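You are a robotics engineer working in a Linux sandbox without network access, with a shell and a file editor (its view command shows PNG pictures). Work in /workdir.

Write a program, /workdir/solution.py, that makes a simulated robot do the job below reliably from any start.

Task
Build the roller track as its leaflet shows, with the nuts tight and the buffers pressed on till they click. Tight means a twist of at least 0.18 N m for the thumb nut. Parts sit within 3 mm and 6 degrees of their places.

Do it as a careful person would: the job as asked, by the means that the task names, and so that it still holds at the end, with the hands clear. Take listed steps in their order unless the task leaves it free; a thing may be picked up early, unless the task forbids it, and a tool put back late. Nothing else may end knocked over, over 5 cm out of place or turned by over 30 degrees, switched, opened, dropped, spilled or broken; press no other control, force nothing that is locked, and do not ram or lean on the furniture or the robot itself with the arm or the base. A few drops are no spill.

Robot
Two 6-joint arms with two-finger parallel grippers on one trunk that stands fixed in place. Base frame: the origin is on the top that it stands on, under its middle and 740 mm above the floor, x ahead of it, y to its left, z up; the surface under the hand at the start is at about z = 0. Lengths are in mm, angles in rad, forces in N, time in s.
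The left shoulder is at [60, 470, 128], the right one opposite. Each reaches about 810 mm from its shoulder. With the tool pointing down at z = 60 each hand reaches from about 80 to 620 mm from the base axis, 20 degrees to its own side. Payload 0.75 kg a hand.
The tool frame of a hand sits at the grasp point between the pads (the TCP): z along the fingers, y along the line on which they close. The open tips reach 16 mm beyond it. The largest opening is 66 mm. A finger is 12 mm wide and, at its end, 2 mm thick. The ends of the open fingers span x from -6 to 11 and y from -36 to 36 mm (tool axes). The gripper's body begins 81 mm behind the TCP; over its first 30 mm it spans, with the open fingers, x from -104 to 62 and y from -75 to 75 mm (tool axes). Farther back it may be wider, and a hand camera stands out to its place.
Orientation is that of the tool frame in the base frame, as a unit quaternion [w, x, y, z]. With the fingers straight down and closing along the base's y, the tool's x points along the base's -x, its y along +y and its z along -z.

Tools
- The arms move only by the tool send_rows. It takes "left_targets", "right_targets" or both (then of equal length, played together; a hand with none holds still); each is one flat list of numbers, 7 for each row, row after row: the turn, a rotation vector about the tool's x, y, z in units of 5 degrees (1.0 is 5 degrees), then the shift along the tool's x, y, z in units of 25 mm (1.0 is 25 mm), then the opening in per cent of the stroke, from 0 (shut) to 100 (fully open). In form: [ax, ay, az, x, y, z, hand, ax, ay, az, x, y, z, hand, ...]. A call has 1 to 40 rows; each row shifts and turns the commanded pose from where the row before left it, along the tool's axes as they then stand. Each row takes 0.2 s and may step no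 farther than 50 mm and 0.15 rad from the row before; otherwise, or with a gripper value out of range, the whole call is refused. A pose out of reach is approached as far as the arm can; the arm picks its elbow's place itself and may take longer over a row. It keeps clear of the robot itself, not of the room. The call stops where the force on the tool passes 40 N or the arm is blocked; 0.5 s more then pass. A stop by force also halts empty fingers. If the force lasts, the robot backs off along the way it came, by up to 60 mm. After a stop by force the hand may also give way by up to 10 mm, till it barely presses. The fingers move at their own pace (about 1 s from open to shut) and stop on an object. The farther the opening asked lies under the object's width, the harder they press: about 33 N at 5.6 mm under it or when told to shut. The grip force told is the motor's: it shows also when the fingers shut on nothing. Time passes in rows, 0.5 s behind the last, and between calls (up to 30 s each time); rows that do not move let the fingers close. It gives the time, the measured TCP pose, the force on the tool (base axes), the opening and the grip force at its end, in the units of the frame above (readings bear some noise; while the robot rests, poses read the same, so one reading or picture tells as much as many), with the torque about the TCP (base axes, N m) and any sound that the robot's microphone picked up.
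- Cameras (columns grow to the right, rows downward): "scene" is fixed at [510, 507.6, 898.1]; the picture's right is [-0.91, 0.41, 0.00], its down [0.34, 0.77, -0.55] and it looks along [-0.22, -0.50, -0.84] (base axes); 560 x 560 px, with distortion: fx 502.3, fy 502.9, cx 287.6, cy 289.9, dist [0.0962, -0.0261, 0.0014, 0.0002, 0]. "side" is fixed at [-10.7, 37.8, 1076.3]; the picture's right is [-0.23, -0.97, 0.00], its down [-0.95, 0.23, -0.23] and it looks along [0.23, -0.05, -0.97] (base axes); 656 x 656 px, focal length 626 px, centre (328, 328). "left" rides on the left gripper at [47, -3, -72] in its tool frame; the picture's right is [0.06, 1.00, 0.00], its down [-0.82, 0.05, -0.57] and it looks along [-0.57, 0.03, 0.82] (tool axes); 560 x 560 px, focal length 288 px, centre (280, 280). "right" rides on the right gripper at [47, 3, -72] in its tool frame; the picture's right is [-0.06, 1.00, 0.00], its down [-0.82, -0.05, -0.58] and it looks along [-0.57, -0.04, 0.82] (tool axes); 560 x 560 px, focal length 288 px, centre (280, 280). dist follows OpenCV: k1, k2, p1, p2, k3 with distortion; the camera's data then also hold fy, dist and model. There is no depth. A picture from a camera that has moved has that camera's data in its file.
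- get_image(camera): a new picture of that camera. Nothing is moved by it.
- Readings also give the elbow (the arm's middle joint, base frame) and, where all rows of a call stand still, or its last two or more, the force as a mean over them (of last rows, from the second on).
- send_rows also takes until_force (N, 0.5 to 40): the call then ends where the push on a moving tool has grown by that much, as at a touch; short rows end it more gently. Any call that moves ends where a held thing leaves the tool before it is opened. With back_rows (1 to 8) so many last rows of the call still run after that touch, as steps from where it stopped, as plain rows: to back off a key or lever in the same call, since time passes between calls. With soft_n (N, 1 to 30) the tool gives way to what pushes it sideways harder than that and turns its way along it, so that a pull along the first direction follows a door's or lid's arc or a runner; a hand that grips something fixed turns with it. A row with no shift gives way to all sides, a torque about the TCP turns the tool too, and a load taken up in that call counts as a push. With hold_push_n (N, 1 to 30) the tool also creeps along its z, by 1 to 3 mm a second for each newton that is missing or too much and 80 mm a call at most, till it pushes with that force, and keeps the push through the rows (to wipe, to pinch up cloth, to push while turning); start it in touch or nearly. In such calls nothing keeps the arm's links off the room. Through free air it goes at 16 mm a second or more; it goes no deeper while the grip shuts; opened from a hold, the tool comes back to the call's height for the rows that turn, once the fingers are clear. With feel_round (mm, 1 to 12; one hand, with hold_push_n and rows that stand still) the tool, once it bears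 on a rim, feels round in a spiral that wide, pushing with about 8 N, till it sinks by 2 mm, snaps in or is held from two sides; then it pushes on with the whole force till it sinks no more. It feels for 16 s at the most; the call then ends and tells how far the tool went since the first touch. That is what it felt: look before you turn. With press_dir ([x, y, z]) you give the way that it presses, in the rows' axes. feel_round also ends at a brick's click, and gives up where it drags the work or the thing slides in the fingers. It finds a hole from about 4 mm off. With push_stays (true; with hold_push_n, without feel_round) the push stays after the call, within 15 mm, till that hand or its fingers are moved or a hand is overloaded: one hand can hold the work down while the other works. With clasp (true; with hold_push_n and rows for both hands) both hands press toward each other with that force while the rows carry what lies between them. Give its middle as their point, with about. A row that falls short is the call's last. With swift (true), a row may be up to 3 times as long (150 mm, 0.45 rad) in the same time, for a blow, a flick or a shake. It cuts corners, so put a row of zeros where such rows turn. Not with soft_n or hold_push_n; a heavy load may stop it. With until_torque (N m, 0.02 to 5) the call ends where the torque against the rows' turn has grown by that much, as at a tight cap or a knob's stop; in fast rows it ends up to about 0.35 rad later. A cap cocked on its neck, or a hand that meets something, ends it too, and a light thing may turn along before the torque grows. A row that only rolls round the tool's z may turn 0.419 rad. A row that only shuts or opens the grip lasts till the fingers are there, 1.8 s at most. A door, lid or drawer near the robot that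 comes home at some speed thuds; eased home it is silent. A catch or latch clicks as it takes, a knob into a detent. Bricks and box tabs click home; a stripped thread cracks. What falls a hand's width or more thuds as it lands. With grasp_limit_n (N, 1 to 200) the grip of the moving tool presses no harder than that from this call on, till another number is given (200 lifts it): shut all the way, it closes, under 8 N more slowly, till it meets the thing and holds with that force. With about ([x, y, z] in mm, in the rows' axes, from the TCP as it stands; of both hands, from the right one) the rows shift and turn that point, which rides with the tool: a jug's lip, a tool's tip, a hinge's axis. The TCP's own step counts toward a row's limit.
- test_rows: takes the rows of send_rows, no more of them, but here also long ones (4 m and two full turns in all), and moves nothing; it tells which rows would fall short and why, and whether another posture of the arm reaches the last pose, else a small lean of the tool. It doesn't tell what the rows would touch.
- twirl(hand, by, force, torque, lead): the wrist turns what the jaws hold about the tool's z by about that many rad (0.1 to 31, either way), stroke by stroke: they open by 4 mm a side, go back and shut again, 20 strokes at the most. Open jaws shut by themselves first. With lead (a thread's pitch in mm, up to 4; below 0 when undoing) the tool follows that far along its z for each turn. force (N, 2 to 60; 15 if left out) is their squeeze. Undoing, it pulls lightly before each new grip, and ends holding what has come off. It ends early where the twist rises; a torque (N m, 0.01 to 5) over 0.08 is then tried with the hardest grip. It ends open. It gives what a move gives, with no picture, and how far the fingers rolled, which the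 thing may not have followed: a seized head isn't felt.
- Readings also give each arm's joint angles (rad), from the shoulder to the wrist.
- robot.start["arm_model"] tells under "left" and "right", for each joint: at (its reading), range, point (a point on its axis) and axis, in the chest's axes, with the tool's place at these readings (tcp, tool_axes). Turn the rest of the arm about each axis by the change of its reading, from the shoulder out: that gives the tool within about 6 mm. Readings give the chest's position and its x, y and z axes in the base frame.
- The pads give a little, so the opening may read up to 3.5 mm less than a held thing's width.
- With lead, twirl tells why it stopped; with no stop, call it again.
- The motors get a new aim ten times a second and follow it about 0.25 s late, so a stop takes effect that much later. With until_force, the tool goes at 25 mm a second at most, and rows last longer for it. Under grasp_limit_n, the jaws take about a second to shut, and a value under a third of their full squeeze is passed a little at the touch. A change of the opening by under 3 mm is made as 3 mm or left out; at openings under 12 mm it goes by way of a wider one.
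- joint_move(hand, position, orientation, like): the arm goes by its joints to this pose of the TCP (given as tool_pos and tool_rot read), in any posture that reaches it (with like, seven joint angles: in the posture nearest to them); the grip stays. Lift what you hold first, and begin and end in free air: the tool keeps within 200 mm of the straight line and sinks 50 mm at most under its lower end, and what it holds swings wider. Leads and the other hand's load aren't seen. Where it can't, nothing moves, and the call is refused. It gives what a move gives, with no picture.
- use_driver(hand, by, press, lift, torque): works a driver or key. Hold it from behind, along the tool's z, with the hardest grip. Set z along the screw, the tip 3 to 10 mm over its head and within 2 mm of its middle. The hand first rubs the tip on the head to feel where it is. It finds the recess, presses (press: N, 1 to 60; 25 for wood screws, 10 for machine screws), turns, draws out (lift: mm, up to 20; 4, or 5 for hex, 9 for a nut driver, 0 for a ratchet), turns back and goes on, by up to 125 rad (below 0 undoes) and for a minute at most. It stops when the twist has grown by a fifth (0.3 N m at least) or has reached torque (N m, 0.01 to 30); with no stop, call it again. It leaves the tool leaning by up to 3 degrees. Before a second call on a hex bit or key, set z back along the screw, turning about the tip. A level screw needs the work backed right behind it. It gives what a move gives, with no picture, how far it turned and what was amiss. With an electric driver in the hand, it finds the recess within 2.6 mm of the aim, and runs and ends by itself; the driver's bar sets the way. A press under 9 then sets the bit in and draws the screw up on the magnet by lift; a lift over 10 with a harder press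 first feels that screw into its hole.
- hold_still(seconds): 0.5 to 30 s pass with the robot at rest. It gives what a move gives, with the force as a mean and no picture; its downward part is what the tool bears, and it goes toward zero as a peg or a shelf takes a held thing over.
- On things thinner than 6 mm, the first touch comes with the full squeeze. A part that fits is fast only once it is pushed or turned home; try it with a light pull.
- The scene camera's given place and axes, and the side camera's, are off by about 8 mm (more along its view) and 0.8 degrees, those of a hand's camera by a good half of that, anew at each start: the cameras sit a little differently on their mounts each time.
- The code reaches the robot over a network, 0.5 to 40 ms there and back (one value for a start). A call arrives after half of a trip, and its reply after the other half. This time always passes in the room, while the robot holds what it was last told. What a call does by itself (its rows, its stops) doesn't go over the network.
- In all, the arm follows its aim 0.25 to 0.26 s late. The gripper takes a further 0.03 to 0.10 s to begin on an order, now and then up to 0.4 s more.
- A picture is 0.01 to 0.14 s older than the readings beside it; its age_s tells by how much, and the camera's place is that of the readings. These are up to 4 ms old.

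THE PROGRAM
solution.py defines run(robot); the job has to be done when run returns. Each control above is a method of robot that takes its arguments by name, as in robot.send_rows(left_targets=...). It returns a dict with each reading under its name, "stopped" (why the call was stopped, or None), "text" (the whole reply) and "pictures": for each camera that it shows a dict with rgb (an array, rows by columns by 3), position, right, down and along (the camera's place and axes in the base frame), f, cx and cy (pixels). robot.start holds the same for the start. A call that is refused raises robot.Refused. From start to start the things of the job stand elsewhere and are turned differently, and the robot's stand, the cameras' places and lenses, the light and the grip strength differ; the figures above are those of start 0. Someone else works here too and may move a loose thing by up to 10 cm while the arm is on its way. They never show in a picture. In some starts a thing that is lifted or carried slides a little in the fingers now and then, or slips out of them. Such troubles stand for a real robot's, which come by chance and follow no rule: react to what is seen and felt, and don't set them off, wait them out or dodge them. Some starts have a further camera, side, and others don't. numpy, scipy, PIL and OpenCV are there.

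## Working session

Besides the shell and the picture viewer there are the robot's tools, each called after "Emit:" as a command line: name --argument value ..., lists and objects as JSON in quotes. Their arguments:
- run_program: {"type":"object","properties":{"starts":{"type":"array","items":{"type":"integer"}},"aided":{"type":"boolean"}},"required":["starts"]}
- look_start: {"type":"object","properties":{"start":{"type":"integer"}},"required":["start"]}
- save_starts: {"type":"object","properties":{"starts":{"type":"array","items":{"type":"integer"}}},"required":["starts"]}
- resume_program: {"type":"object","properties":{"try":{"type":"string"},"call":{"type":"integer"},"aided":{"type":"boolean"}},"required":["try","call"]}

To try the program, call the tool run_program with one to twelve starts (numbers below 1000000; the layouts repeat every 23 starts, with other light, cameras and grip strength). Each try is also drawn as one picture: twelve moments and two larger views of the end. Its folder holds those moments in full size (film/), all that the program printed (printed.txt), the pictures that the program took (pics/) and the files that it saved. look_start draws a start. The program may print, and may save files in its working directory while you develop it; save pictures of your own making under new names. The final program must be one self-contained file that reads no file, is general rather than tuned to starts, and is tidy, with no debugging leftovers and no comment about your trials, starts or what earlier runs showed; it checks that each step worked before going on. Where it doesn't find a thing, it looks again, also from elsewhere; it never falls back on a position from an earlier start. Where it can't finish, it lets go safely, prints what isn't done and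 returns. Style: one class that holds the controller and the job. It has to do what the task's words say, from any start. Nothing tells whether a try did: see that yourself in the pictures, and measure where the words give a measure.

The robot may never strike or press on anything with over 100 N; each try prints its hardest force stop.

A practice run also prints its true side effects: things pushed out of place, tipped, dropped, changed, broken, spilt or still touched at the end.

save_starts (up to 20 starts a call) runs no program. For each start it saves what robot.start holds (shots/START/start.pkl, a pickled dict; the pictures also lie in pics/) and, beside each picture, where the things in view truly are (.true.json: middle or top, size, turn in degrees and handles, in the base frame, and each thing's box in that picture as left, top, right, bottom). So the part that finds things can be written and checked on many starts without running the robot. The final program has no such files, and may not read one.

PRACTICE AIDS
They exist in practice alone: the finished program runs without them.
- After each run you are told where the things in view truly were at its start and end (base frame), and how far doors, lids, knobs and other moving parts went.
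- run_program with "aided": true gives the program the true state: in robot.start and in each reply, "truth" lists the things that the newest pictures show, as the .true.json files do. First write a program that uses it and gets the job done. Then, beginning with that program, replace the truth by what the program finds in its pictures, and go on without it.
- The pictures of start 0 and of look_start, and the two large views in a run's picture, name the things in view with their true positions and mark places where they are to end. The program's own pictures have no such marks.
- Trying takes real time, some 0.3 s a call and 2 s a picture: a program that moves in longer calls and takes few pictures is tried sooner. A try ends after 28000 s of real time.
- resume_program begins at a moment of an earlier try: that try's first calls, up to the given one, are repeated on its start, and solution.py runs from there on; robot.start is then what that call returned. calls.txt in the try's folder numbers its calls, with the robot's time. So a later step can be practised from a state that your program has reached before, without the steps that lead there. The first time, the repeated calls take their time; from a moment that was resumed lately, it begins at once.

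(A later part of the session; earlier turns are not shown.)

Emit:
run_program --starts '[23,26,28,34,35,37,39,42,45,44]' --aided true

```text
start 23: the program ran to its end; ended at 943 s after 516 calls; force stops 0; side effects: none; picture: runs/021_start23/film.png
truly, at the start (base frame, mm): track frame middle [289.0, -20.0, 38.0], turned -94.0 degrees; steel roller middle [232.0, 296.0, 22.0], turned 13.0 degrees; steel roller middle [318.0, 317.0, 22.0], turned 13.0 degrees; brake roller middle [189.0, 286.0, 22.0], turned 13.0 degrees; steel roller middle [403.0, 337.0, 22.0], turned 13.0 degrees; steel roller middle [275.0, 306.0, 22.0], turned 13.0 degrees; brake roller middle [361.0, 327.0, 22.0], turned 13.0 degrees; guide rail middle [424.0, -5.0, 9.0], turned -93.0 degrees; guide rail middle [470.0, -32.0, 9.0], turned -90.0 degrees; stop plate middle [440.0, -286.0, 45.0], turned -77.0 degrees; route flag middle [463.0, -391.0, 66.0], turned -77.0 degrees; rubber buffer middle [137.0, 22.0, 11.0], turned -73.0 degrees; thumb nut middle [213.0, -312.0, 9.0], turned 111.0 degrees; thumb nut middle [352.0, -386.0, 9.0], turned 120.0 degrees; rubber buffer middle [49.0, -158.0, 11.0], turned 78.0 degrees; thumb nut middle [334.0, -317.0, 9.0], turned 163.0 degrees
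truly, at the end (base frame, mm): track frame middle [289.0, -20.0, 38.0], turned -94.0 degrees; steel roller middle [286.0, -61.0, 44.0], turned -94.0 degrees; steel roller middle [296.0, 77.0, 43.0], turned -94.0 degrees; brake roller middle [284.0, -107.0, 43.0], turned 86.0 degrees; steel roller middle [298.0, 123.0, 43.0], turned 86.0 degrees; steel roller middle [288.0, -15.0, 43.0], turned -94.0 degrees; brake roller middle [291.0, 31.0, 43.0], turned -94.0 degrees; guide rail middle [424.0, -5.0, 9.0], turned -93.0 degrees; guide rail middle [470.0, -32.0, 9.0], turned -90.0 degrees; stop plate middle [440.0, -286.0, 45.0], turned -77.0 degrees; route flag middle [463.0, -391.0, 66.0], turned -77.0 degrees; rubber buffer middle [312.0, -153.0, 52.0], turned -170.0 degrees; thumb nut middle [213.0, -312.0, 9.0], turned 111.0 degrees; thumb nut middle [352.0, -386.0, 9.0], turned 120.0 degrees; rubber buffer middle [248.0, -197.0, 11.0], turned -120.0 degrees; thumb nut middle [334.0, -317.0, 9.0], turned 163.0 degrees
trying again: the left arm was stopped: stopped in row 7 (left hand): the held thing left the tool; the commanded pose is now the measured one
trying again: the left arm was stopped: stopped in row 5 (left hand): the held thing left the tool; the commanded pose is now the measured one
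trying again: the left arm was stopped: stopped in row 11 (left hand): the held thing left the tool; the commanded pose is now the measured one
trying again: no way to bring the brake roller to its place
trying again: no way to bring the brake roller to its place
trying again: the fingers missed the buffer
trying again: the fingers missed the buffer
trying again: the fingers missed the buffer
trying again: the fingers missed the buffer
trying again: the buffer slipped out
trying again: the fingers missed the buffer
trying again: the fingers missed the buffer
trying again: the fingers missed the buffer
trying again: the fingers missed the buffer
trying again: the fingers missed the buffer
trying again: the fingers missed the buffer
trying again: the fingers missed the buffer
trying again: the fingers missed the buffer
giving up: a buffer couldn't be fitted
not done: 1 x buffer
not done: 1 x stop plate
not done: 2 x rail
not done: 4 x thumb nut
not done: 1 x flag

start 26: the program ran to its end; ended at 619 s after 383 calls; force stops 0; side effects: none; picture: runs/021_start26/film.png
truly, at the start (base frame, mm): track frame middle [292.0, -59.0, 38.0], turned -91.0 degrees; steel roller middle [245.0, 291.0, 22.0], turned -17.0 degrees; steel roller middle [329.0, 266.0, 22.0], turned -17.0 degrees; brake roller middle [203.0, 304.0, 22.0], turned -17.0 degrees; steel roller middle [413.0, 240.0, 22.0], turned -17.0 degrees; steel roller middle [287.0, 279.0, 22.0], turned -17.0 degrees; brake roller middle [371.0, 253.0, 22.0], turned -17.0 degrees; guide rail middle [414.0, -77.0, 9.0], turned -88.0 degrees; guide rail middle [480.0, -64.0, 9.0], turned -95.0 degrees; stop plate middle [469.0, -330.0, 45.0], turned -69.0 degrees; route flag middle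 [508.0, -430.0, 66.0], turned -69.0 degrees; rubber buffer middle [250.0, -463.0, 11.0], turned -42.0 degrees; thumb nut middle [372.0, -289.0, 9.0], turned -89.0 degrees; thumb nut middle [266.0, -382.0, 9.0], turned -165.0 degrees; rubber buffer middle [122.0, -136.0, 11.0], turned 20.0 degrees; thumb nut middle [164.0, -63.0, 9.0], turned 132.0 degrees
truly, at the end (base frame, mm): track frame middle [292.0, -59.0, 38.0], turned -91.0 degrees; steel roller middle [295.0, 84.0, 43.0], turned 89.0 degrees; steel roller middle [293.0, -54.0, 44.0], turned -91.0 degrees; brake roller middle [294.0, -8.0, 43.0], turned -91.0 degrees; steel roller middle [292.0, -100.0, 44.0], turned 89.0 degrees; steel roller middle [293.0, 38.0, 43.0], turned -91.0 degrees; brake roller middle [292.0, -146.0, 43.0], turned 89.0 degrees; guide rail middle [414.0, -77.0, 9.0], turned -88.0 degrees; guide rail middle [480.0, -64.0, 9.0], turned -95.0 degrees; stop plate middle [469.0, -330.0, 45.0], turned -69.0 degrees; route flag middle [508.0, -430.0, 66.0], turned -69.0 degrees; rubber buffer middle [250.0, -463.0, 11.0], turned -42.0 degrees; thumb nut middle [372.0, -289.0, 9.0], turned -89.0 degrees; thumb nut middle [266.0, -382.0, 9.0], turned -165.0 degrees; rubber buffer middle [323.0, -191.0, 52.0], turned -147.0 degrees; thumb nut middle [164.0, -63.0, 9.0], turned 132.0 degrees
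trying again: the fingers missed the buffer
trying again: the right arm was stopped: stopped in row 30 (right hand): the arm was blocked (upper arm on something outside); the commanded pose is now the measured one
trying again: the buffer isn't where it was
trying again: the right arm was stopped: stopped in row 8 (right hand): the arm was blocked (upper arm on something outside); the commanded pose is now the measured one
trying again: the right arm was stopped: stopped in row 4 (right hand): the arm was blocked (upper arm on something outside); the commanded pose is now the measured one
trying again: the right arm was stopped: stopped in row 4 (right hand): the arm was blocked (upper arm on something outside); the commanded pose is now the measured one
trying again: the right arm was stopped: stopped in row 4 (right hand): the arm was blocked (upper arm on something outside); the commanded pose is now the measured one
trying again: the right arm was stopped: stopped in row 4 (right hand): the arm was blocked (upper arm on something outside); the commanded pose is now the measured one
trying again: the right arm was stopped: stopped in row 4 (right hand): the arm was blocked (upper arm on something outside); the commanded pose is now the measured one
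trying again: the right arm was stopped: stopped in row 4 (right hand): the arm was blocked (upper arm on something outside); the commanded pose is now the measured one
trying again: the right arm was stopped: stopped in row 4 (right hand): the arm was blocked (upper arm on something outside); the commanded pose is now the measured one
trying again: the right arm was stopped: stopped in row 4 (right hand): the arm was blocked (upper arm on something outside); the commanded pose is now the measured one
trying again: the right arm was stopped: stopped in row 4 (right hand): the arm was blocked (upper arm on something outside); the commanded pose is now the measured one
trying again: the right arm was stopped: stopped in row 4 (right hand): the arm was blocked (upper arm on something outside); the commanded pose is now the measured one
trying again: the right arm was stopped: stopped in row 4 (right hand): the arm was blocked (upper arm on something outside); the commanded pose is now the measured one
giving up: a buffer couldn't be fitted
not done: 1 x buffer
not done: 1 x stop plate
not done: 2 x rail
not done: 4 x thumb nut
not done: 1 x flag

start 28: the program ran to its end; ended at 671 s after 425 calls; force stops 0; side effects: none; picture: runs/021_start28/film.png
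truly, at the start (base frame, mm): track frame middle [207.0, -32.0, 38.0], turned 114.0 degrees; steel roller middle [312.0, 288.0, 22.0], turned 18.0 degrees; steel roller middle [396.0, 315.0, 22.0], turned 18.0 degrees; brake roller middle [270.0, 275.0, 22.0], turned 18.0 degrees; steel roller middle [479.0, 341.0, 22.0], turned 18.0 degrees; steel roller middle [354.0, 301.0, 22.0], turned 18.0 degrees; brake roller middle [437.0, 328.0, 22.0], turned 18.0 degrees; guide rail middle [405.0, 1.0, 9.0], turned -94.0 degrees; guide rail middle [462.0, 16.0, 9.0], turned -88.0 degrees; stop plate middle [432.0, -263.0, 45.0], turned -94.0 degrees; route flag middle [424.0, -369.0, 66.0], turned -94.0 degrees; rubber buffer middle [350.0, -365.0, 11.0], turned 57.0 degrees; thumb nut middle [225.0, -343.0, 9.0], turned -153.0 degrees; thumb nut middle [150.0, -366.0, 9.0], turned 21.0 degrees; rubber buffer middle [213.0, -285.0, 11.0], turned 44.0 degrees; thumb nut middle [517.0, -452.0, 9.0], turned -127.0 degrees
truly, at the end (base frame, mm): track frame middle [207.0, -32.0, 38.0], turned 114.0 degrees; steel roller middle [266.0, -162.0, 44.0], turned 114.0 degrees; steel roller middle [210.0, -37.0, 44.0], turned 114.0 degrees; brake roller middle [228.0, -79.0, 44.0], turned 114.0 degrees; steel roller middle [191.0, 5.0, 43.0], turned -66.0 degrees; steel roller middle [247.0, -121.0, 43.0], turned 114.0 degrees; brake roller middle [173.0, 47.0, 43.0], turned -66.0 degrees; guide rail middle [405.0, 1.0, 9.0], turned -94.0 degrees; guide rail middle [462.0, 16.0, 9.0], turned -88.0 degrees; stop plate middle [432.0, -263.0, 45.0], turned -94.0 degrees; route flag middle [424.0, -369.0, 66.0], turned -94.0 degrees; rubber buffer middle [124.0, 75.0, 52.0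], turned -51.0 degrees; thumb nut middle [225.0, -343.0, 9.0], turned -153.0 degrees; thumb nut middle [150.0, -366.0, 9.0], turned 21.0 degrees; rubber buffer middle [94.0, -216.0, 11.0], turned -1.0 degrees; thumb nut middle [517.0, -452.0, 9.0], turned -127.0 degrees
trying again: the right arm was stopped: stopped in row 11 (right hand): the arm was blocked (upper arm on something outside); the commanded pose is now the measured one
trying again: the right arm was stopped: stopped in row 4 (right hand): the arm was blocked (upper arm on something outside); the commanded pose is now the measured one
trying again: the right arm was stopped: stopped in row 17 (right hand): the arm was blocked (upper arm on something outside); the commanded pose is now the measured one
trying again: the right arm was stopped: stopped in row 2 (right hand): the arm was blocked (upper arm on something outside); the commanded pose is now the measured one
trying again: the right arm was stopped: stopped in row 9 (right hand): the arm was blocked (upper arm on something outside); the commanded pose is now the measured one
trying again: the right arm was stopped: stopped in row 4 (right hand): the arm was blocked (upper arm on something outside); the commanded pose is now the measured one
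trying again: the right arm was stopped: stopped in row 4 (right hand): the arm was blocked (upper arm on something outside); the commanded pose is now the measured one
trying again: the right arm was stopped: stopped in row 4 (right hand): the arm was blocked (upper arm on something outside); the commanded pose is now the measured one
trying again: the right arm was stopped: stopped in row 4 (right hand): the arm was blocked (upper arm on something outside); the commanded pose is now the measured one
trying again: the fingers missed the buffer
trying again: the fingers missed the buffer
trying again: the fingers missed the buffer
trying again: the fingers missed the buffer
trying again: the fingers missed the buffer
trying again: the fingers missed the buffer
giving up: a buffer couldn't be fitted
not done: 1 x buffer
not done: 1 x stop plate
not done: 2 x rail
not done: 4 x thumb nut
not done: 1 x flag

start 34: the program ran to its end; ended at 964 s after 508 calls; force stops 0; side effects: none; picture: runs/021_start34/film.png
truly, at the start (base frame, mm): track frame middle [160.0, -45.0, 38.0], turned 90.0 degrees; steel roller middle [259.0, 258.0, 22.0], turned 19.0 degrees; steel roller middle [342.0, 286.0, 22.0], turned 19.0 degrees; brake roller middle [217.0, 244.0, 22.0], turned 19.0 degrees; steel roller middle [425.0, 314.0, 22.0], turned 19.0 degrees; steel roller middle [300.0, 272.0, 22.0], turned 19.0 degrees; brake roller middle [384.0, 300.0, 22.0], turned 19.0 degrees; guide rail middle [418.0, -58.0, 9.0], turned -89.0 degrees; guide rail middle [461.0, -44.0, 9.0], turned -91.0 degrees; stop plate middle [435.0, -332.0, 45.0], turned -86.0 degrees; route flag middle [443.0, -439.0, 66.0], turned -86.0 degrees; rubber buffer middle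 [516.0, -270.0, 11.0], turned -51.0 degrees; thumb nut middle [317.0, -342.0, 9.0], turned 31.0 degrees; thumb nut middle [255.0, -421.0, 9.0], turned -59.0 degrees; rubber buffer middle [491.0, -520.0, 11.0], turned 56.0 degrees; thumb nut middle [621.0, -255.0, 9.0], turned -116.0 degrees
truly, at the end (base frame, mm): track frame middle [160.0, -45.0, 38.0], turned 90.0 degrees; steel roller middle [160.0, -188.0, 43.0], turned -90.0 degrees; steel roller middle [160.0, -51.0, 43.0], turned 90.0 degrees; brake roller middle [160.0, -97.0, 43.0], turned -90.0 degrees; steel roller middle [160.0, -5.0, 44.0], turned 90.0 degrees; steel roller middle [162.0, -142.0, 43.0], turned -90.0 degrees; brake roller middle [160.0, 41.0, 43.0], turned 90.0 degrees; guide rail middle [418.0, -58.0, 9.0], turned -89.0 degrees; guide rail middle [461.0, -44.0, 9.0], turned -91.0 degrees; stop plate middle [435.0, -332.0, 45.0], turned -86.0 degrees; route flag middle [443.0, -439.0, 66.0], turned -86.0 degrees; rubber buffer middle [368.0, -97.0, 11.0], turned -150.0 degrees; thumb nut middle [317.0, -342.0, 9.0], turned 31.0 degrees; thumb nut middle [255.0, -421.0, 9.0], turned -59.0 degrees; rubber buffer middle [191.0, 87.0, 52.0], turned -45.0 degrees; thumb nut middle [171.0, -273.0, 9.0], turned -64.0 degrees
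trying again: the right arm was stopped: stopped in row 4 (right hand): the held thing left the tool; the commanded pose is now the measured one
trying again: the fingers missed the buffer
trying again: the fingers missed the buffer
trying again: the fingers missed the buffer
trying again: the fingers missed the buffer
trying again: the fingers missed the buffer
trying again: the fingers missed the buffer
trying again: the fingers missed the buffer
trying again: the fingers missed the buffer
trying again: the fingers missed the buffer
trying again: the fingers missed the buffer
trying again: the fingers missed the buffer
trying again: the fingers missed the buffer
trying again: the fingers missed the buffer
trying again: the fingers missed the buffer
trying again: the fingers missed the buffer
giving up: a buffer couldn't be fitted
not done: 1 x buffer
not done: 1 x stop plate
not done: 2 x rail
not done: 4 x thumb nut
not done: 1 x flag

start 35: the program ran to its end; ended at 453 s after 315 calls; force stops 0; side effects: none; picture: runs/021_start35/film.png
truly, at the start (base frame, mm): track frame middle [240.0, -26.0, 38.0], turned 87.0 degrees; steel roller middle [293.0, 283.0, 22.0], turned -11.0 degrees; steel roller middle [380.0, 267.0, 22.0], turned -11.0 degrees; brake roller middle [250.0, 291.0, 22.0], turned -11.0 degrees; steel roller middle [466.0, 250.0, 22.0], turned -11.0 degrees; steel roller middle [336.0, 275.0, 22.0], turned -11.0 degrees; brake roller middle [423.0, 259.0, 22.0], turned -11.0 degrees; guide rail middle [378.0, -43.0, 9.0], turned -84.0 degrees; guide rail middle [441.0, -64.0, 9.0], turned -91.0 degrees; stop plate middle [420.0, -302.0, 45.0], turned -93.0 degrees; route flag middle [415.0, -409.0, 66.0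], turned -93.0 degrees; rubber buffer middle [96.0, -333.0, 11.0], turned -138.0 degrees; thumb nut middle [315.0, -474.0, 9.0], turned -160.0 degrees; thumb nut middle [332.0, -429.0, 9.0], turned 178.0 degrees; rubber buffer middle [228.0, -320.0, 11.0], turned -35.0 degrees; thumb nut middle [251.0, -425.0, 9.0], turned 137.0 degrees
truly, at the end (base frame, mm): track frame middle [240.0, -26.0, 38.0], turned 87.0 degrees; steel roller middle [234.0, -124.0, 43.0], turned -93.0 degrees; steel roller middle [240.0, -32.0, 43.0], turned -93.0 degrees; brake roller middle [236.0, -77.0, 43.0], turned -93.0 degrees; steel roller middle [242.0, 14.0, 43.0], turned 87.0 degrees; steel roller middle [232.0, -169.0, 43.0], turned -93.0 degrees; brake roller middle [245.0, 60.0, 43.0], turned 87.0 degrees; guide rail middle [378.0, -43.0, 9.0], turned -84.0 degrees; guide rail middle [441.0, -64.0, 9.0], turned -91.0 degrees; stop plate middle [420.0, -302.0, 45.0], turned -93.0 degrees; route flag middle [415.0, -409.0, 66.0], turned -93.0 degrees; rubber buffer middle [96.0, -333.0, 11.0], turned -138.0 degrees; thumb nut middle [315.0, -474.0, 9.0], turned -160.0 degrees; thumb nut middle [332.0, -429.0, 9.0], turned 178.0 degrees; rubber buffer middle [280.0, 103.0, 52.0], turned -168.0 degrees; thumb nut middle [251.0, -425.0, 9.0], turned 137.0 degrees
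trying again: the buffer isn't where it was
trying again: the right arm was stopped: stopped in row 10 (right hand): the arm was blocked; the commanded pose is now the measured one
trying again: the right arm was stopped: stopped in row 4 (right hand): the arm was blocked (upper arm on something outside); the commanded pose is now the measured one
trying again: the right arm was stopped: stopped in row 4 (right hand): the arm was blocked (upper arm on something outside); the commanded pose is now the measured one
trying again: the right arm was stopped: stopped in row 4 (right hand): the arm was blocked (upper arm on something outside); the commanded pose is now the measured one
trying again: the right arm was stopped: stopped in row 4 (right hand): the arm was blocked (upper arm on something outside); the commanded pose is now the measured one
trying again: the buffer isn't where it was
trying again: the right arm was stopped: stopped in row 9 (right hand): the arm was blocked; the commanded pose is now the measured one
trying again: the right arm was stopped: stopped in row 4 (right hand): the arm was blocked (upper arm on something outside); the commanded pose is now the measured one
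trying again: the right arm was stopped: stopped in row 4 (right hand): the arm was blocked (upper arm on something outside); the commanded pose is now the measured one
trying again: the right arm was stopped: stopped in row 4 (right hand): the arm was blocked (upper arm on something outside); the commanded pose is now the measured one
trying again: the right arm was stopped: stopped in row 4 (right hand): the arm was blocked (upper arm on something outside); the commanded pose is now the measured one
trying again: the right arm was stopped: stopped in row 4 (right hand): the arm was blocked (upper arm on something outside); the commanded pose is now the measured one
trying again: the right arm was stopped: stopped in row 4 (right hand): the arm was blocked (upper arm on something outside); the commanded pose is now the measured one
giving up: a buffer couldn't be fitted
not done: 1 x buffer
not done: 1 x stop plate
not done: 2 x rail
not done: 4 x thumb nut
not done: 1 x flag

start 37: the program ran to its end; ended at 1458 s after 979 calls; force stops 0; side effects: none; picture: runs/021_start37/film.png
truly, at the start (base frame, mm): track frame middle [279.0, -34.0, 38.0], turned -97.0 degrees; steel roller middle [287.0, 294.0, 22.0], turned -6.0 degrees; steel roller middle [374.0, 284.0, 22.0], turned -6.0 degrees; brake roller middle [243.0, 299.0, 22.0], turned -6.0 degrees; steel roller middle [462.0, 275.0, 22.0], turned -6.0 degrees; steel roller middle [330.0, 289.0, 22.0], turned -6.0 degrees; brake roller middle [418.0, 279.0, 22.0], turned -6.0 degrees; guide rail middle [420.0, -1.0, 9.0], turned -91.0 degrees; guide rail middle [465.0, -85.0, 9.0], turned -91.0 degrees; stop plate middle [408.0, -337.0, 45.0], turned -92.0 degrees; route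 flag middle [404.0, -444.0, 66.0], turned -92.0 degrees; rubber buffer middle [119.0, -15.0, 11.0], turned 69.0 degrees; thumb nut middle [264.0, -276.0, 9.0], turned 124.0 degrees; thumb nut middle [142.0, -340.0, 9.0], turned -27.0 degrees; rubber buffer middle [525.0, -286.0, 11.0], turned 81.0 degrees; thumb nut middle [297.0, -421.0, 9.0], turned -106.0 degrees
truly, at the end (base frame, mm): track frame middle [279.0, -34.0, 38.0], turned -97.0 degrees; steel roller middle [280.0, -28.0, 43.0], turned -97.0 degrees; steel roller middle [292.0, 63.0, 43.0], turned -97.0 degrees; brake roller middle [268.0, -119.0, 43.0], turned 83.0 degrees; steel roller middle [297.0, 109.0, 43.0], turned -97.0 degrees; steel roller middle [274.0, -74.0, 43.0], turned -97.0 degrees; brake roller middle [285.0, 18.0, 43.0], turned -97.0 degrees; guide rail middle [360.0, -15.0, 59.0], turned -98.0 degrees; guide rail middle [206.0, 5.0, 59.0], turned 83.0 degrees; stop plate middle [259.0, -187.0, 55.0], turned 173.0 degrees; route flag middle [341.0, -170.0, 110.0], turned 83.0 degrees; rubber buffer middle [230.0, -160.0, 52.0], turned -61.0 degrees; thumb nut middle [348.0, -107.0, 77.0], turned 99.0 degrees; thumb nut middle [193.0, -87.0, 77.0], turned -95.0 degrees; rubber buffer middle [294.0, -168.0, 52.0], turned -83.0 degrees; thumb nut middle [217.0, 96.0, 77.0], turned -98.0 degrees
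trying again: the fingers missed the buffer
trying again: the fingers missed the buffer

start 39: the program ran to its end; ended at 1585 s after 1090 calls; force stops 0; side effects: none; picture: runs/021_start39/film.png
truly, at the start (base frame, mm): track frame middle [260.0, -78.0, 38.0], turned -94.0 degrees; steel roller middle [229.0, 213.0, 22.0], turned 19.0 degrees; steel roller middle [312.0, 241.0, 22.0], turned 19.0 degrees; brake roller middle [188.0, 198.0, 22.0], turned 19.0 degrees; steel roller middle [396.0, 269.0, 22.0], turned 19.0 degrees; steel roller middle [271.0, 227.0, 22.0], turned 19.0 degrees; brake roller middle [354.0, 255.0, 22.0], turned 19.0 degrees; guide rail middle [405.0, -59.0, 9.0], turned -91.0 degrees; guide rail middle [449.0, -150.0, 9.0], turned -92.0 degrees; stop plate middle [421.0, -390.0, 45.0], turned -92.0 degrees; route flag middle [418.0, -497.0, 66.0], turned -92.0 degrees; rubber buffer middle [34.0, -165.0, 11.0], turned 172.0 degrees; thumb nut middle [268.0, -399.0, 9.0], turned 152.0 degrees; thumb nut middle [537.0, -414.0, 9.0], turned 106.0 degrees; rubber buffer middle [195.0, -481.0, 11.0], turned 153.0 degrees; thumb nut middle [341.0, -547.0, 9.0], turned 40.0 degrees
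truly, at the end (base frame, mm): track frame middle [260.0, -78.0, 38.0], turned -94.0 degrees; steel roller middle [257.0, -119.0, 43.0], turned -94.0 degrees; steel roller middle [266.0, 19.0, 43.0], turned -94.0 degrees; brake roller middle [254.0, -164.0, 43.0], turned 86.0 degrees; steel roller middle [269.0, 65.0, 43.0], turned 86.0 degrees; steel roller middle [260.0, -73.0, 43.0], turned -94.0 degrees; brake roller middle [263.0, -27.0, 43.0], turned -94.0 degrees; guide rail middle [339.0, -55.0, 59.0], turned 86.0 degrees; guide rail middle [184.0, -44.0, 59.0], turned 86.0 degrees; stop plate middle [249.0, -233.0, 55.0], turned -4.0 degrees; route flag middle [330.0, -211.0, 110.0], turned -94.0 degrees; rubber buffer middle [283.0, -212.0, 52.0], turned 176.0 degrees; thumb nut middle [333.0, -147.0, 77.0], turned -168.0 degrees; thumb nut middle [346.0, 37.0, 77.0], turned 100.0 degrees; rubber buffer middle [219.0, -208.0, 52.0], turned 106.0 degrees; thumb nut middle [190.0, 47.0, 77.0], turned 71.0 degrees
trying again: the fingers missed the buffer
trying again: the fingers missed the buffer
trying again: the fingers missed the buffer
trying again: the fingers missed the buffer
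trying again: the rail won't go in
trying again: the thumb nut or the frame has shifted
trying again: the flag isn't where it was

start 42: the program ran to its end; ended at 1625 s after 970 calls; force stops 0; side effects: none; picture: runs/021_start42/film.png
truly, at the start (base frame, mm): track frame middle [288.0, -26.0, 38.0], turned -91.0 degrees; steel roller middle [216.0, 301.0, 22.0], turned -17.0 degrees; steel roller middle [300.0, 275.0, 22.0], turned -17.0 degrees; brake roller middle [174.0, 314.0, 22.0], turned -17.0 degrees; steel roller middle [384.0, 248.0, 22.0], turned -17.0 degrees; steel roller middle [258.0, 288.0, 22.0], turned -17.0 degrees; brake roller middle [342.0, 261.0, 22.0], turned -17.0 degrees; guide rail middle [427.0, -11.0, 9.0], turned -88.0 degrees; guide rail middle [478.0, -51.0, 9.0], turned -88.0 degrees; stop plate middle [398.0, -361.0, 45.0], turned -71.0 degrees; route flag middle [432.0, -462.0, 66.0], turned -71.0 degrees; rubber buffer middle [620.0, -320.0, 11.0], turned -18.0 degrees; thumb nut middle [373.0, -240.0, 9.0], turned -130.0 degrees; thumb nut middle [298.0, -395.0, 9.0], turned -7.0 degrees; rubber buffer middle [185.0, -386.0, 11.0], turned 86.0 degrees; thumb nut middle [131.0, -77.0, 9.0], turned 125.0 degrees
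truly, at the end (base frame, mm): track frame middle [288.0, -26.0, 38.0], turned -90.0 degrees; steel roller middle [289.0, 118.0, 43.0], turned 90.0 degrees; steel roller middle [287.0, -21.0, 43.0], turned 90.0 degrees; brake roller middle [289.0, 25.0, 43.0], turned -90.0 degrees; steel roller middle [287.0, -67.0, 43.0], turned 90.0 degrees; steel roller middle [289.0, 71.0, 43.0], turned -90.0 degrees; brake roller middle [287.0, -112.0, 43.0], turned -90.0 degrees; guide rail middle [366.0, 3.0, 59.0], turned -91.0 degrees; guide rail middle [209.0, 3.0, 59.0], turned 90.0 degrees; stop plate middle [286.0, -180.0, 55.0], turned 0.0 degrees; route flag middle [365.0, -154.0, 110.0], turned -90.0 degrees; rubber buffer middle [255.0, -157.0, 52.0], turned -21.0 degrees; thumb nut middle [365.0, -90.0, 77.0], turned -161.0 degrees; thumb nut middle [211.0, 95.0, 77.0], turned -47.0 degrees; rubber buffer middle [319.0, -158.0, 52.0], turned -95.0 degrees; thumb nut middle [209.0, -89.0, 77.0], turned -121.0 degrees
trying again: the fingers missed the buffer
trying again: the fingers missed the buffer
trying again: the fingers missed the buffer
trying again: the fingers missed the buffer
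trying again: the fingers missed the buffer
trying again: the fingers missed the buffer
trying again: the fingers missed the buffer
trying again: the fingers missed the buffer
trying again: the fingers missed the buffer
trying again: the fingers missed the buffer
trying again: the flag isn't where it was

start 45: the program ran to its end; ended at 1359 s after 915 calls; force stops 0; side effects: none; picture: runs/021_start45/film.png
truly, at the start (base frame, mm): track frame middle [297.0, -71.0, 38.0], turned -91.0 degrees; steel roller middle [344.0, 288.0, 22.0], turned 0.0 degrees; steel roller middle [432.0, 289.0, 22.0], turned 0.0 degrees; brake roller middle [300.0, 288.0, 22.0], turned 0.0 degrees; steel roller middle [520.0, 290.0, 22.0], turned 0.0 degrees; steel roller middle [388.0, 289.0, 22.0], turned 0.0 degrees; brake roller middle [476.0, 289.0, 22.0], turned 0.0 degrees; guide rail middle [415.0, -20.0, 9.0], turned -90.0 degrees; guide rail middle [470.0, -43.0, 9.0], turned 89.0 degrees; stop plate middle [414.0, -337.0, 45.0], turned -88.0 degrees; route flag middle [417.0, -443.0, 66.0], turned -88.0 degrees; rubber buffer middle [155.0, -217.0, 11.0], turned 141.0 degrees; thumb nut middle [143.0, -128.0, 9.0], turned -60.0 degrees; thumb nut middle [564.0, -462.0, 9.0], turned -95.0 degrees; rubber buffer middle [537.0, -320.0, 11.0], turned 162.0 degrees; thumb nut middle [152.0, -44.0, 9.0], turned 104.0 degrees
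truly, at the end (base frame, mm): track frame middle [265.0, -93.0, 38.0], turned -85.0 degrees; steel roller middle [268.0, -133.0, 43.0], turned 95.0 degrees; steel roller middle [258.0, 5.0, 43.0], turned -85.0 degrees; brake roller middle [273.0, -179.0, 43.0], turned -85.0 degrees; steel roller middle [254.0, 50.0, 43.0], turned -85.0 degrees; steel roller middle [266.0, -87.0, 43.0], turned -85.0 degrees; brake roller middle [261.0, -42.0, 43.0], turned 95.0 degrees; guide rail middle [341.0, -57.0, 59.0], turned -85.0 degrees; guide rail middle [184.0, -71.0, 59.0], turned -85.0 degrees; stop plate middle [279.0, -247.0, 55.0], turned 5.0 degrees; route flag middle [417.0, -443.0, 66.0], turned -88.0 degrees; rubber buffer middle [244.0, -227.0, 52.0], turned -48.0 degrees; thumb nut middle [101.0, 59.0, 9.0], turned 62.0 degrees; thumb nut middle [564.0, -462.0, 9.0], turned -95.0 degrees; rubber buffer middle [308.0, -221.0, 52.0], turned -99.0 degrees; thumb nut middle [192.0, -163.0, 83.0], turned -71.0 degrees
trying again: the fingers missed the buffer
trying again: the fingers missed the buffer
trying again: the fingers missed the buffer
trying again: the fingers missed the buffer
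trying again: the fingers missed the buffer
trying again: the fingers missed the buffer
trying again: the fingers missed the buffer
trying again: the fingers missed the buffer
trying again: the buffer can't be set down as it is held
trying again: the stop plate or the frame has shifted
trying again: the thumb nut or the frame has shifted
trying again: the thumb nut isn't where it was
giving up: the thumb nut can't be found
not done: 3 x thumb nut
not done: 1 x flag

start 44: the program ran to its end; ended at 1859 s after 1245 calls; force stops 0; side effects: none; picture: runs/021_start44/film.png
truly, at the start (base frame, mm): track frame middle [285.0, -37.0, 38.0], turned -86.0 degrees; steel roller middle [225.0, 291.0, 22.0], turned 27.0 degrees; steel roller middle [304.0, 330.0, 22.0], turned 27.0 degrees; brake roller middle [186.0, 271.0, 22.0], turned 27.0 degrees; steel roller middle [382.0, 370.0, 22.0], turned 27.0 degrees; steel roller middle [264.0, 310.0, 22.0], turned 27.0 degrees; brake roller middle [343.0, 350.0, 22.0], turned 27.0 degrees; guide rail middle [414.0, -6.0, 9.0], turned -91.0 degrees; guide rail middle [478.0, 23.0, 9.0], turned -95.0 degrees; stop plate middle [416.0, -337.0, 45.0], turned -61.0 degrees; route flag middle [467.0, -431.0, 66.0], turned -61.0 degrees; rubber buffer middle [199.0, -394.0, 11.0], turned -65.0 degrees; thumb nut middle [133.0, -97.0, 9.0], turned -122.0 degrees; thumb nut middle [425.0, -221.0, 9.0], turned 111.0 degrees; rubber buffer middle [236.0, -283.0, 11.0], turned 76.0 degrees; thumb nut middle [288.0, -286.0, 9.0], turned -12.0 degrees
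truly, at the end (base frame, mm): track frame middle [285.0, -37.0, 38.0], turned -86.0 degrees; steel roller middle [288.0, -77.0, 43.0], turned -86.0 degrees; steel roller middle [279.0, 60.0, 43.0], turned -86.0 degrees; brake roller middle [291.0, -123.0, 43.0], turned 94.0 degrees; steel roller middle [276.0, 106.0, 43.0], turned 94.0 degrees; steel roller middle [285.0, -32.0, 43.0], turned -86.0 degrees; brake roller middle [281.0, 14.0, 43.0], turned -87.0 degrees; guide rail middle [205.0, -14.0, 59.0], turned -86.0 degrees; guide rail middle [361.0, -4.0, 59.0], turned -87.0 degrees; stop plate middle [295.0, -191.0, 55.0], turned -176.0 degrees; route flag middle [372.0, -159.0, 110.0], turned -86.0 degrees; rubber buffer middle [325.0, -166.0, 52.0], turned -134.0 degrees; thumb nut middle [211.0, -105.0, 77.0], turned -26.0 degrees; thumb nut middle [367.0, -95.0, 77.0], turned -118.0 degrees; rubber buffer middle [261.0, -170.0, 52.0], turned -171.0 degrees; thumb nut middle [199.0, 78.0, 77.0], turned 158.0 degrees
trying again: the fingers missed the buffer
trying again: the fingers missed the buffer
trying again: the fingers missed the buffer
trying again: the fingers missed the buffer
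trying again: the fingers missed the buffer
trying again: the fingers missed the buffer
trying again: the fingers missed the buffer
trying again: the fingers missed the buffer
trying again: the fingers missed the buffer
trying again: the rail won't go in
trying again: the thumb nut won't go in
trying again: the flag isn't where it was
```

```bash
cd /workdir/dev
export OMP_NUM_THREADS=1; for s in 26 28 35; do echo == $s; grep -n -B3 -m1 'blocked' ../runs/021_start$s/log.txt | cut -c1-200; grep  'mishap' ../runs/021_start$s/log.txt | head -4 | sed 's/RuntimeError.*measured one//' | cut -c1-200; done; grep -h ' grip ' ../runs/021_start*/log.txt | awk '{for(i=1;i<=NF;i++) if($i=="w") print int($(i+1))}' | sort -n | uniq -c | tr '\n' ';'; grep -B6 -m2 'missed' ../runs/021_start44/log.txt | cut -c1-160; sed -n 1,3p ../runs/021_start26/calls.txt; ls ../runs/021_start26 ../runs/021_start26/film
```

```text
== 26
164-    [356] press True F [-7.3, -8.5, 18.5] h -0.8
165-    [356] home True F [-7.3, -8.5, 18.5] h -0.8
166-    [360] frame 0.86/336 d [ 0.1 -0.5 -0.3 -0.1 -0.1  0. ]
167:  [362] send_rows {} STOPPED stopped in row 30 (right hand): the arm was blocked (upper arm on something outside); the commanded pose is now the measured one ['the right upper arm leant on somethi
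  !! mishap [332] RuntimeError: the fingers missed the buffer ['mount:1635', 'advance:1613', 'pick:1405', 'grasp:1392']
  !! mishap [362]  ['mount:1635', 'advance:1610', 'find_hole:1217', 'glance:1155', 'travel:942', 'send:832']
  !! mishap [365] RuntimeError: the buffer isn't where it was ['mount:1635', 'advance:1610', 'find_hole:1217', 'sense_part:1352']
  !! mishap [369]  ['mount:1635', 'advance:1610', 'find_hole:1217', 'glance:1155', 'travel:942', 'send:832']
== 28
124-    [271] frame 0.86/171 d [ 0.1  0.1  0.2  0.1 -0.  -0. ]
125-    [271] part 0.92/59 True d [-0.3 -0.1 -0.   0.  -0.   0. ]
126-    [271] SITS brake roller True [ 0.   0.3 -0.3]
127:  [274] send_rows {} STOPPED stopped in row 11 (right hand): the arm was blocked (upper arm on something outside); the commanded pose is now the measured one ['the right upper arm leant on somethi
  !! mishap [274]  ['mount:1635', 'advance:1610', 'find_hole:1217', 'glance:1155', 'travel:942', 'send:832']
  !! mishap [275]  ['mount:1635', 'advance:1610', 'find_hole:1217', 'glance:1155', 'travel:942', 'send:832']
  !! mishap [318]  ['mount:1635', 'advance:1610', 'find_hole:1217', 'glance:1155', 'travel:942', 'send:832']
  !! mishap [320]  ['mount:1635', 'advance:1610', 'find_hole:1217', 'glance:1155', 'travel:941', 'ease:859', 'send:832']
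== 35
168-  !! mishap [295] RuntimeError: the buffer isn't where it was ['mount:1635', 'advance:1610', 'find_hole:1217', 'sense_part:1352']
169-  [296] send_rows {}   ['hardest press of base, trunk or arm so far: 47 N']
170-  [297] send_rows {}   ['hardest press of base, trunk or arm so far: 47 N']
171:  [298] send_rows {} STOPPED stopped in row 10 (right hand): the arm was blocked; the commanded pose is now the measured one ['the right upper arm leant on something, up to 29 N', 'hardest press o
  !! mishap [295] RuntimeError: the buffer isn't where it was ['mount:1635', 'advance:1610', 'find_hole:1217', 'sense_part:1352']
  !! mishap [298]  ['mount:1635', 'advance:1602', 'search:1197', 'glance:1155', 'travel:942', 'send:832']
  !! mishap [299]  ['mount:1635', 'advance:1602', 'search:1197', 'glance:1155', 'travel:942', 'send:832']
  !! mishap [300]  ['mount:1635', 'advance:1602', 'search:1197', 'glance:1155', 'travel:942', 'send:832']
      6 3;      6 4;     19 5;     35 18;      2 19;     25 20;    110 21;     76 24;     29 25;     67 26;    168 27;== checkpoint 334 t=534.4 real=700 cpu=114 buffer
  plan buffer at [145. -46.  13.] right cost 5.3 tilt 60 direct
    [336] part 0.97/55 True d [ 0.6  1.2 -0.3 -0.  -0.   0.1]
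    [338] settle 2x miss [0.4 0.4 1.6] rot [ 0.1 -0.1  0. ] F [0.5, 4.5, -1.8]
    [339] part 0.96/55 True d [-0.1 -0.2 -0.4 -0.  -0.   0.1]
    [341] settle 2x miss [-0.  -0.  -1.1] rot [ 0.3  0.2 -0.1] F [0.2, 7.6, -0.3]
  !! mishap [343] RuntimeError: the fingers missed the buffer ['mount:1635', 'advance:1613', 'pick:1405', 'grasp:1392']
== checkpoint 344 t=562.1 real=778 cpu=131 buffer
  plan buffer at [145. -45.  12.] right cost 6.9 tilt 60 direct
    [346] part 0.98/55 True d [ 0.4  0.4  0.4  0.   0.  -0.3]
    [348] settle 2x miss [-0.3  0.1  0.4] rot [0.3 0.1 0.4] F [1.2, 6.8, -0.9]
    [349] part 0.95/54 True d [-0.3 -0.3 -0.1 -0.  -0.  -0.1]
    [351] settle 2x miss [-0.3  0.  -1.1] rot [-0.2  0.  -0.2] F [-0.5, 6.3, -0.3]
  !! mishap [353] RuntimeError: the fingers missed the buffer ['mount:1635', 'advance:1613', 'pick:1405', 'grasp:1392']
1 3.0 s send_rows
2 3.7 s send_rows
3 3.8 s get_image
../runs/021_start26:
calls.txt
ck
film
film.png
log.txt
pics
printed.txt
solution.py
v

../runs/021_start26/film:
00_0s.png
01_24s.png
02_52s.png
03_81s.png
04_106s.png
05_146s.png
06_197s.png
07_264s.png
08_331s.png
09_410s.png
10_508s.png
11_619s.png
```

View /workdir/runs/021_start26/film.png

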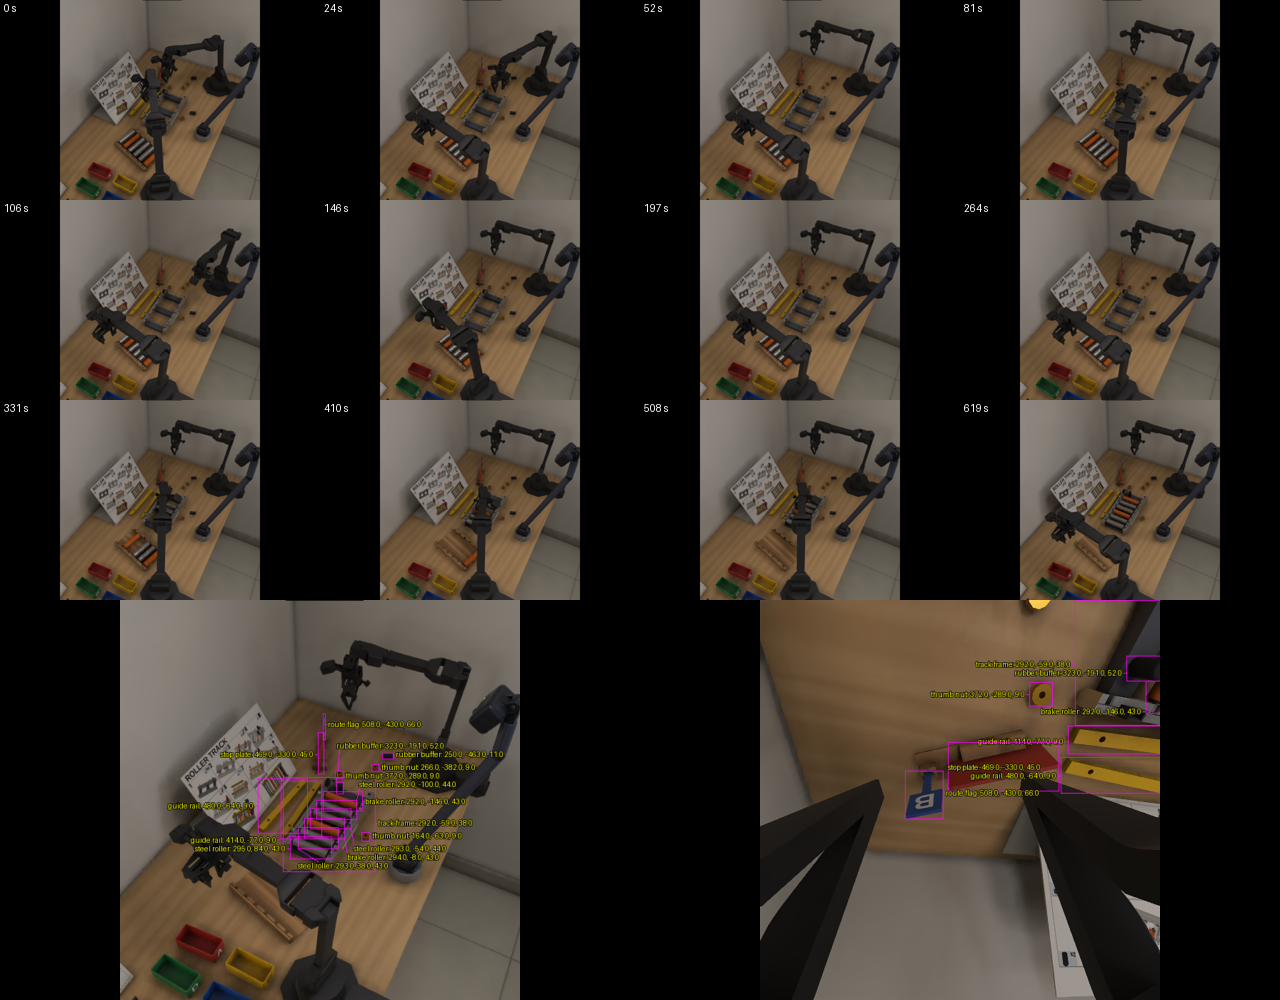

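```bash
cd /workdir; wc -l dev/src/*.py; ls runs | tail -20
```

```text
  194 dev/src/1_geometry.py
  269 dev/src/2_shapes.py
  244 dev/src/3_vision.py
  242 dev/src/4_motion.py
  282 dev/src/5_finding.py
   96 dev/src/6_planning.py
  358 dev/src/7_job.py
    3 dev/src/9_end.py
 1688 total
011_start7
012_start7
013_start7
014_start7
015_start7
016_start7
017_start7
018_start7
019_start7
020_start7
021_start23
021_start26
021_start28
021_start34
021_start35
021_start37
021_start39
021_start42
021_start44
021_start45
```

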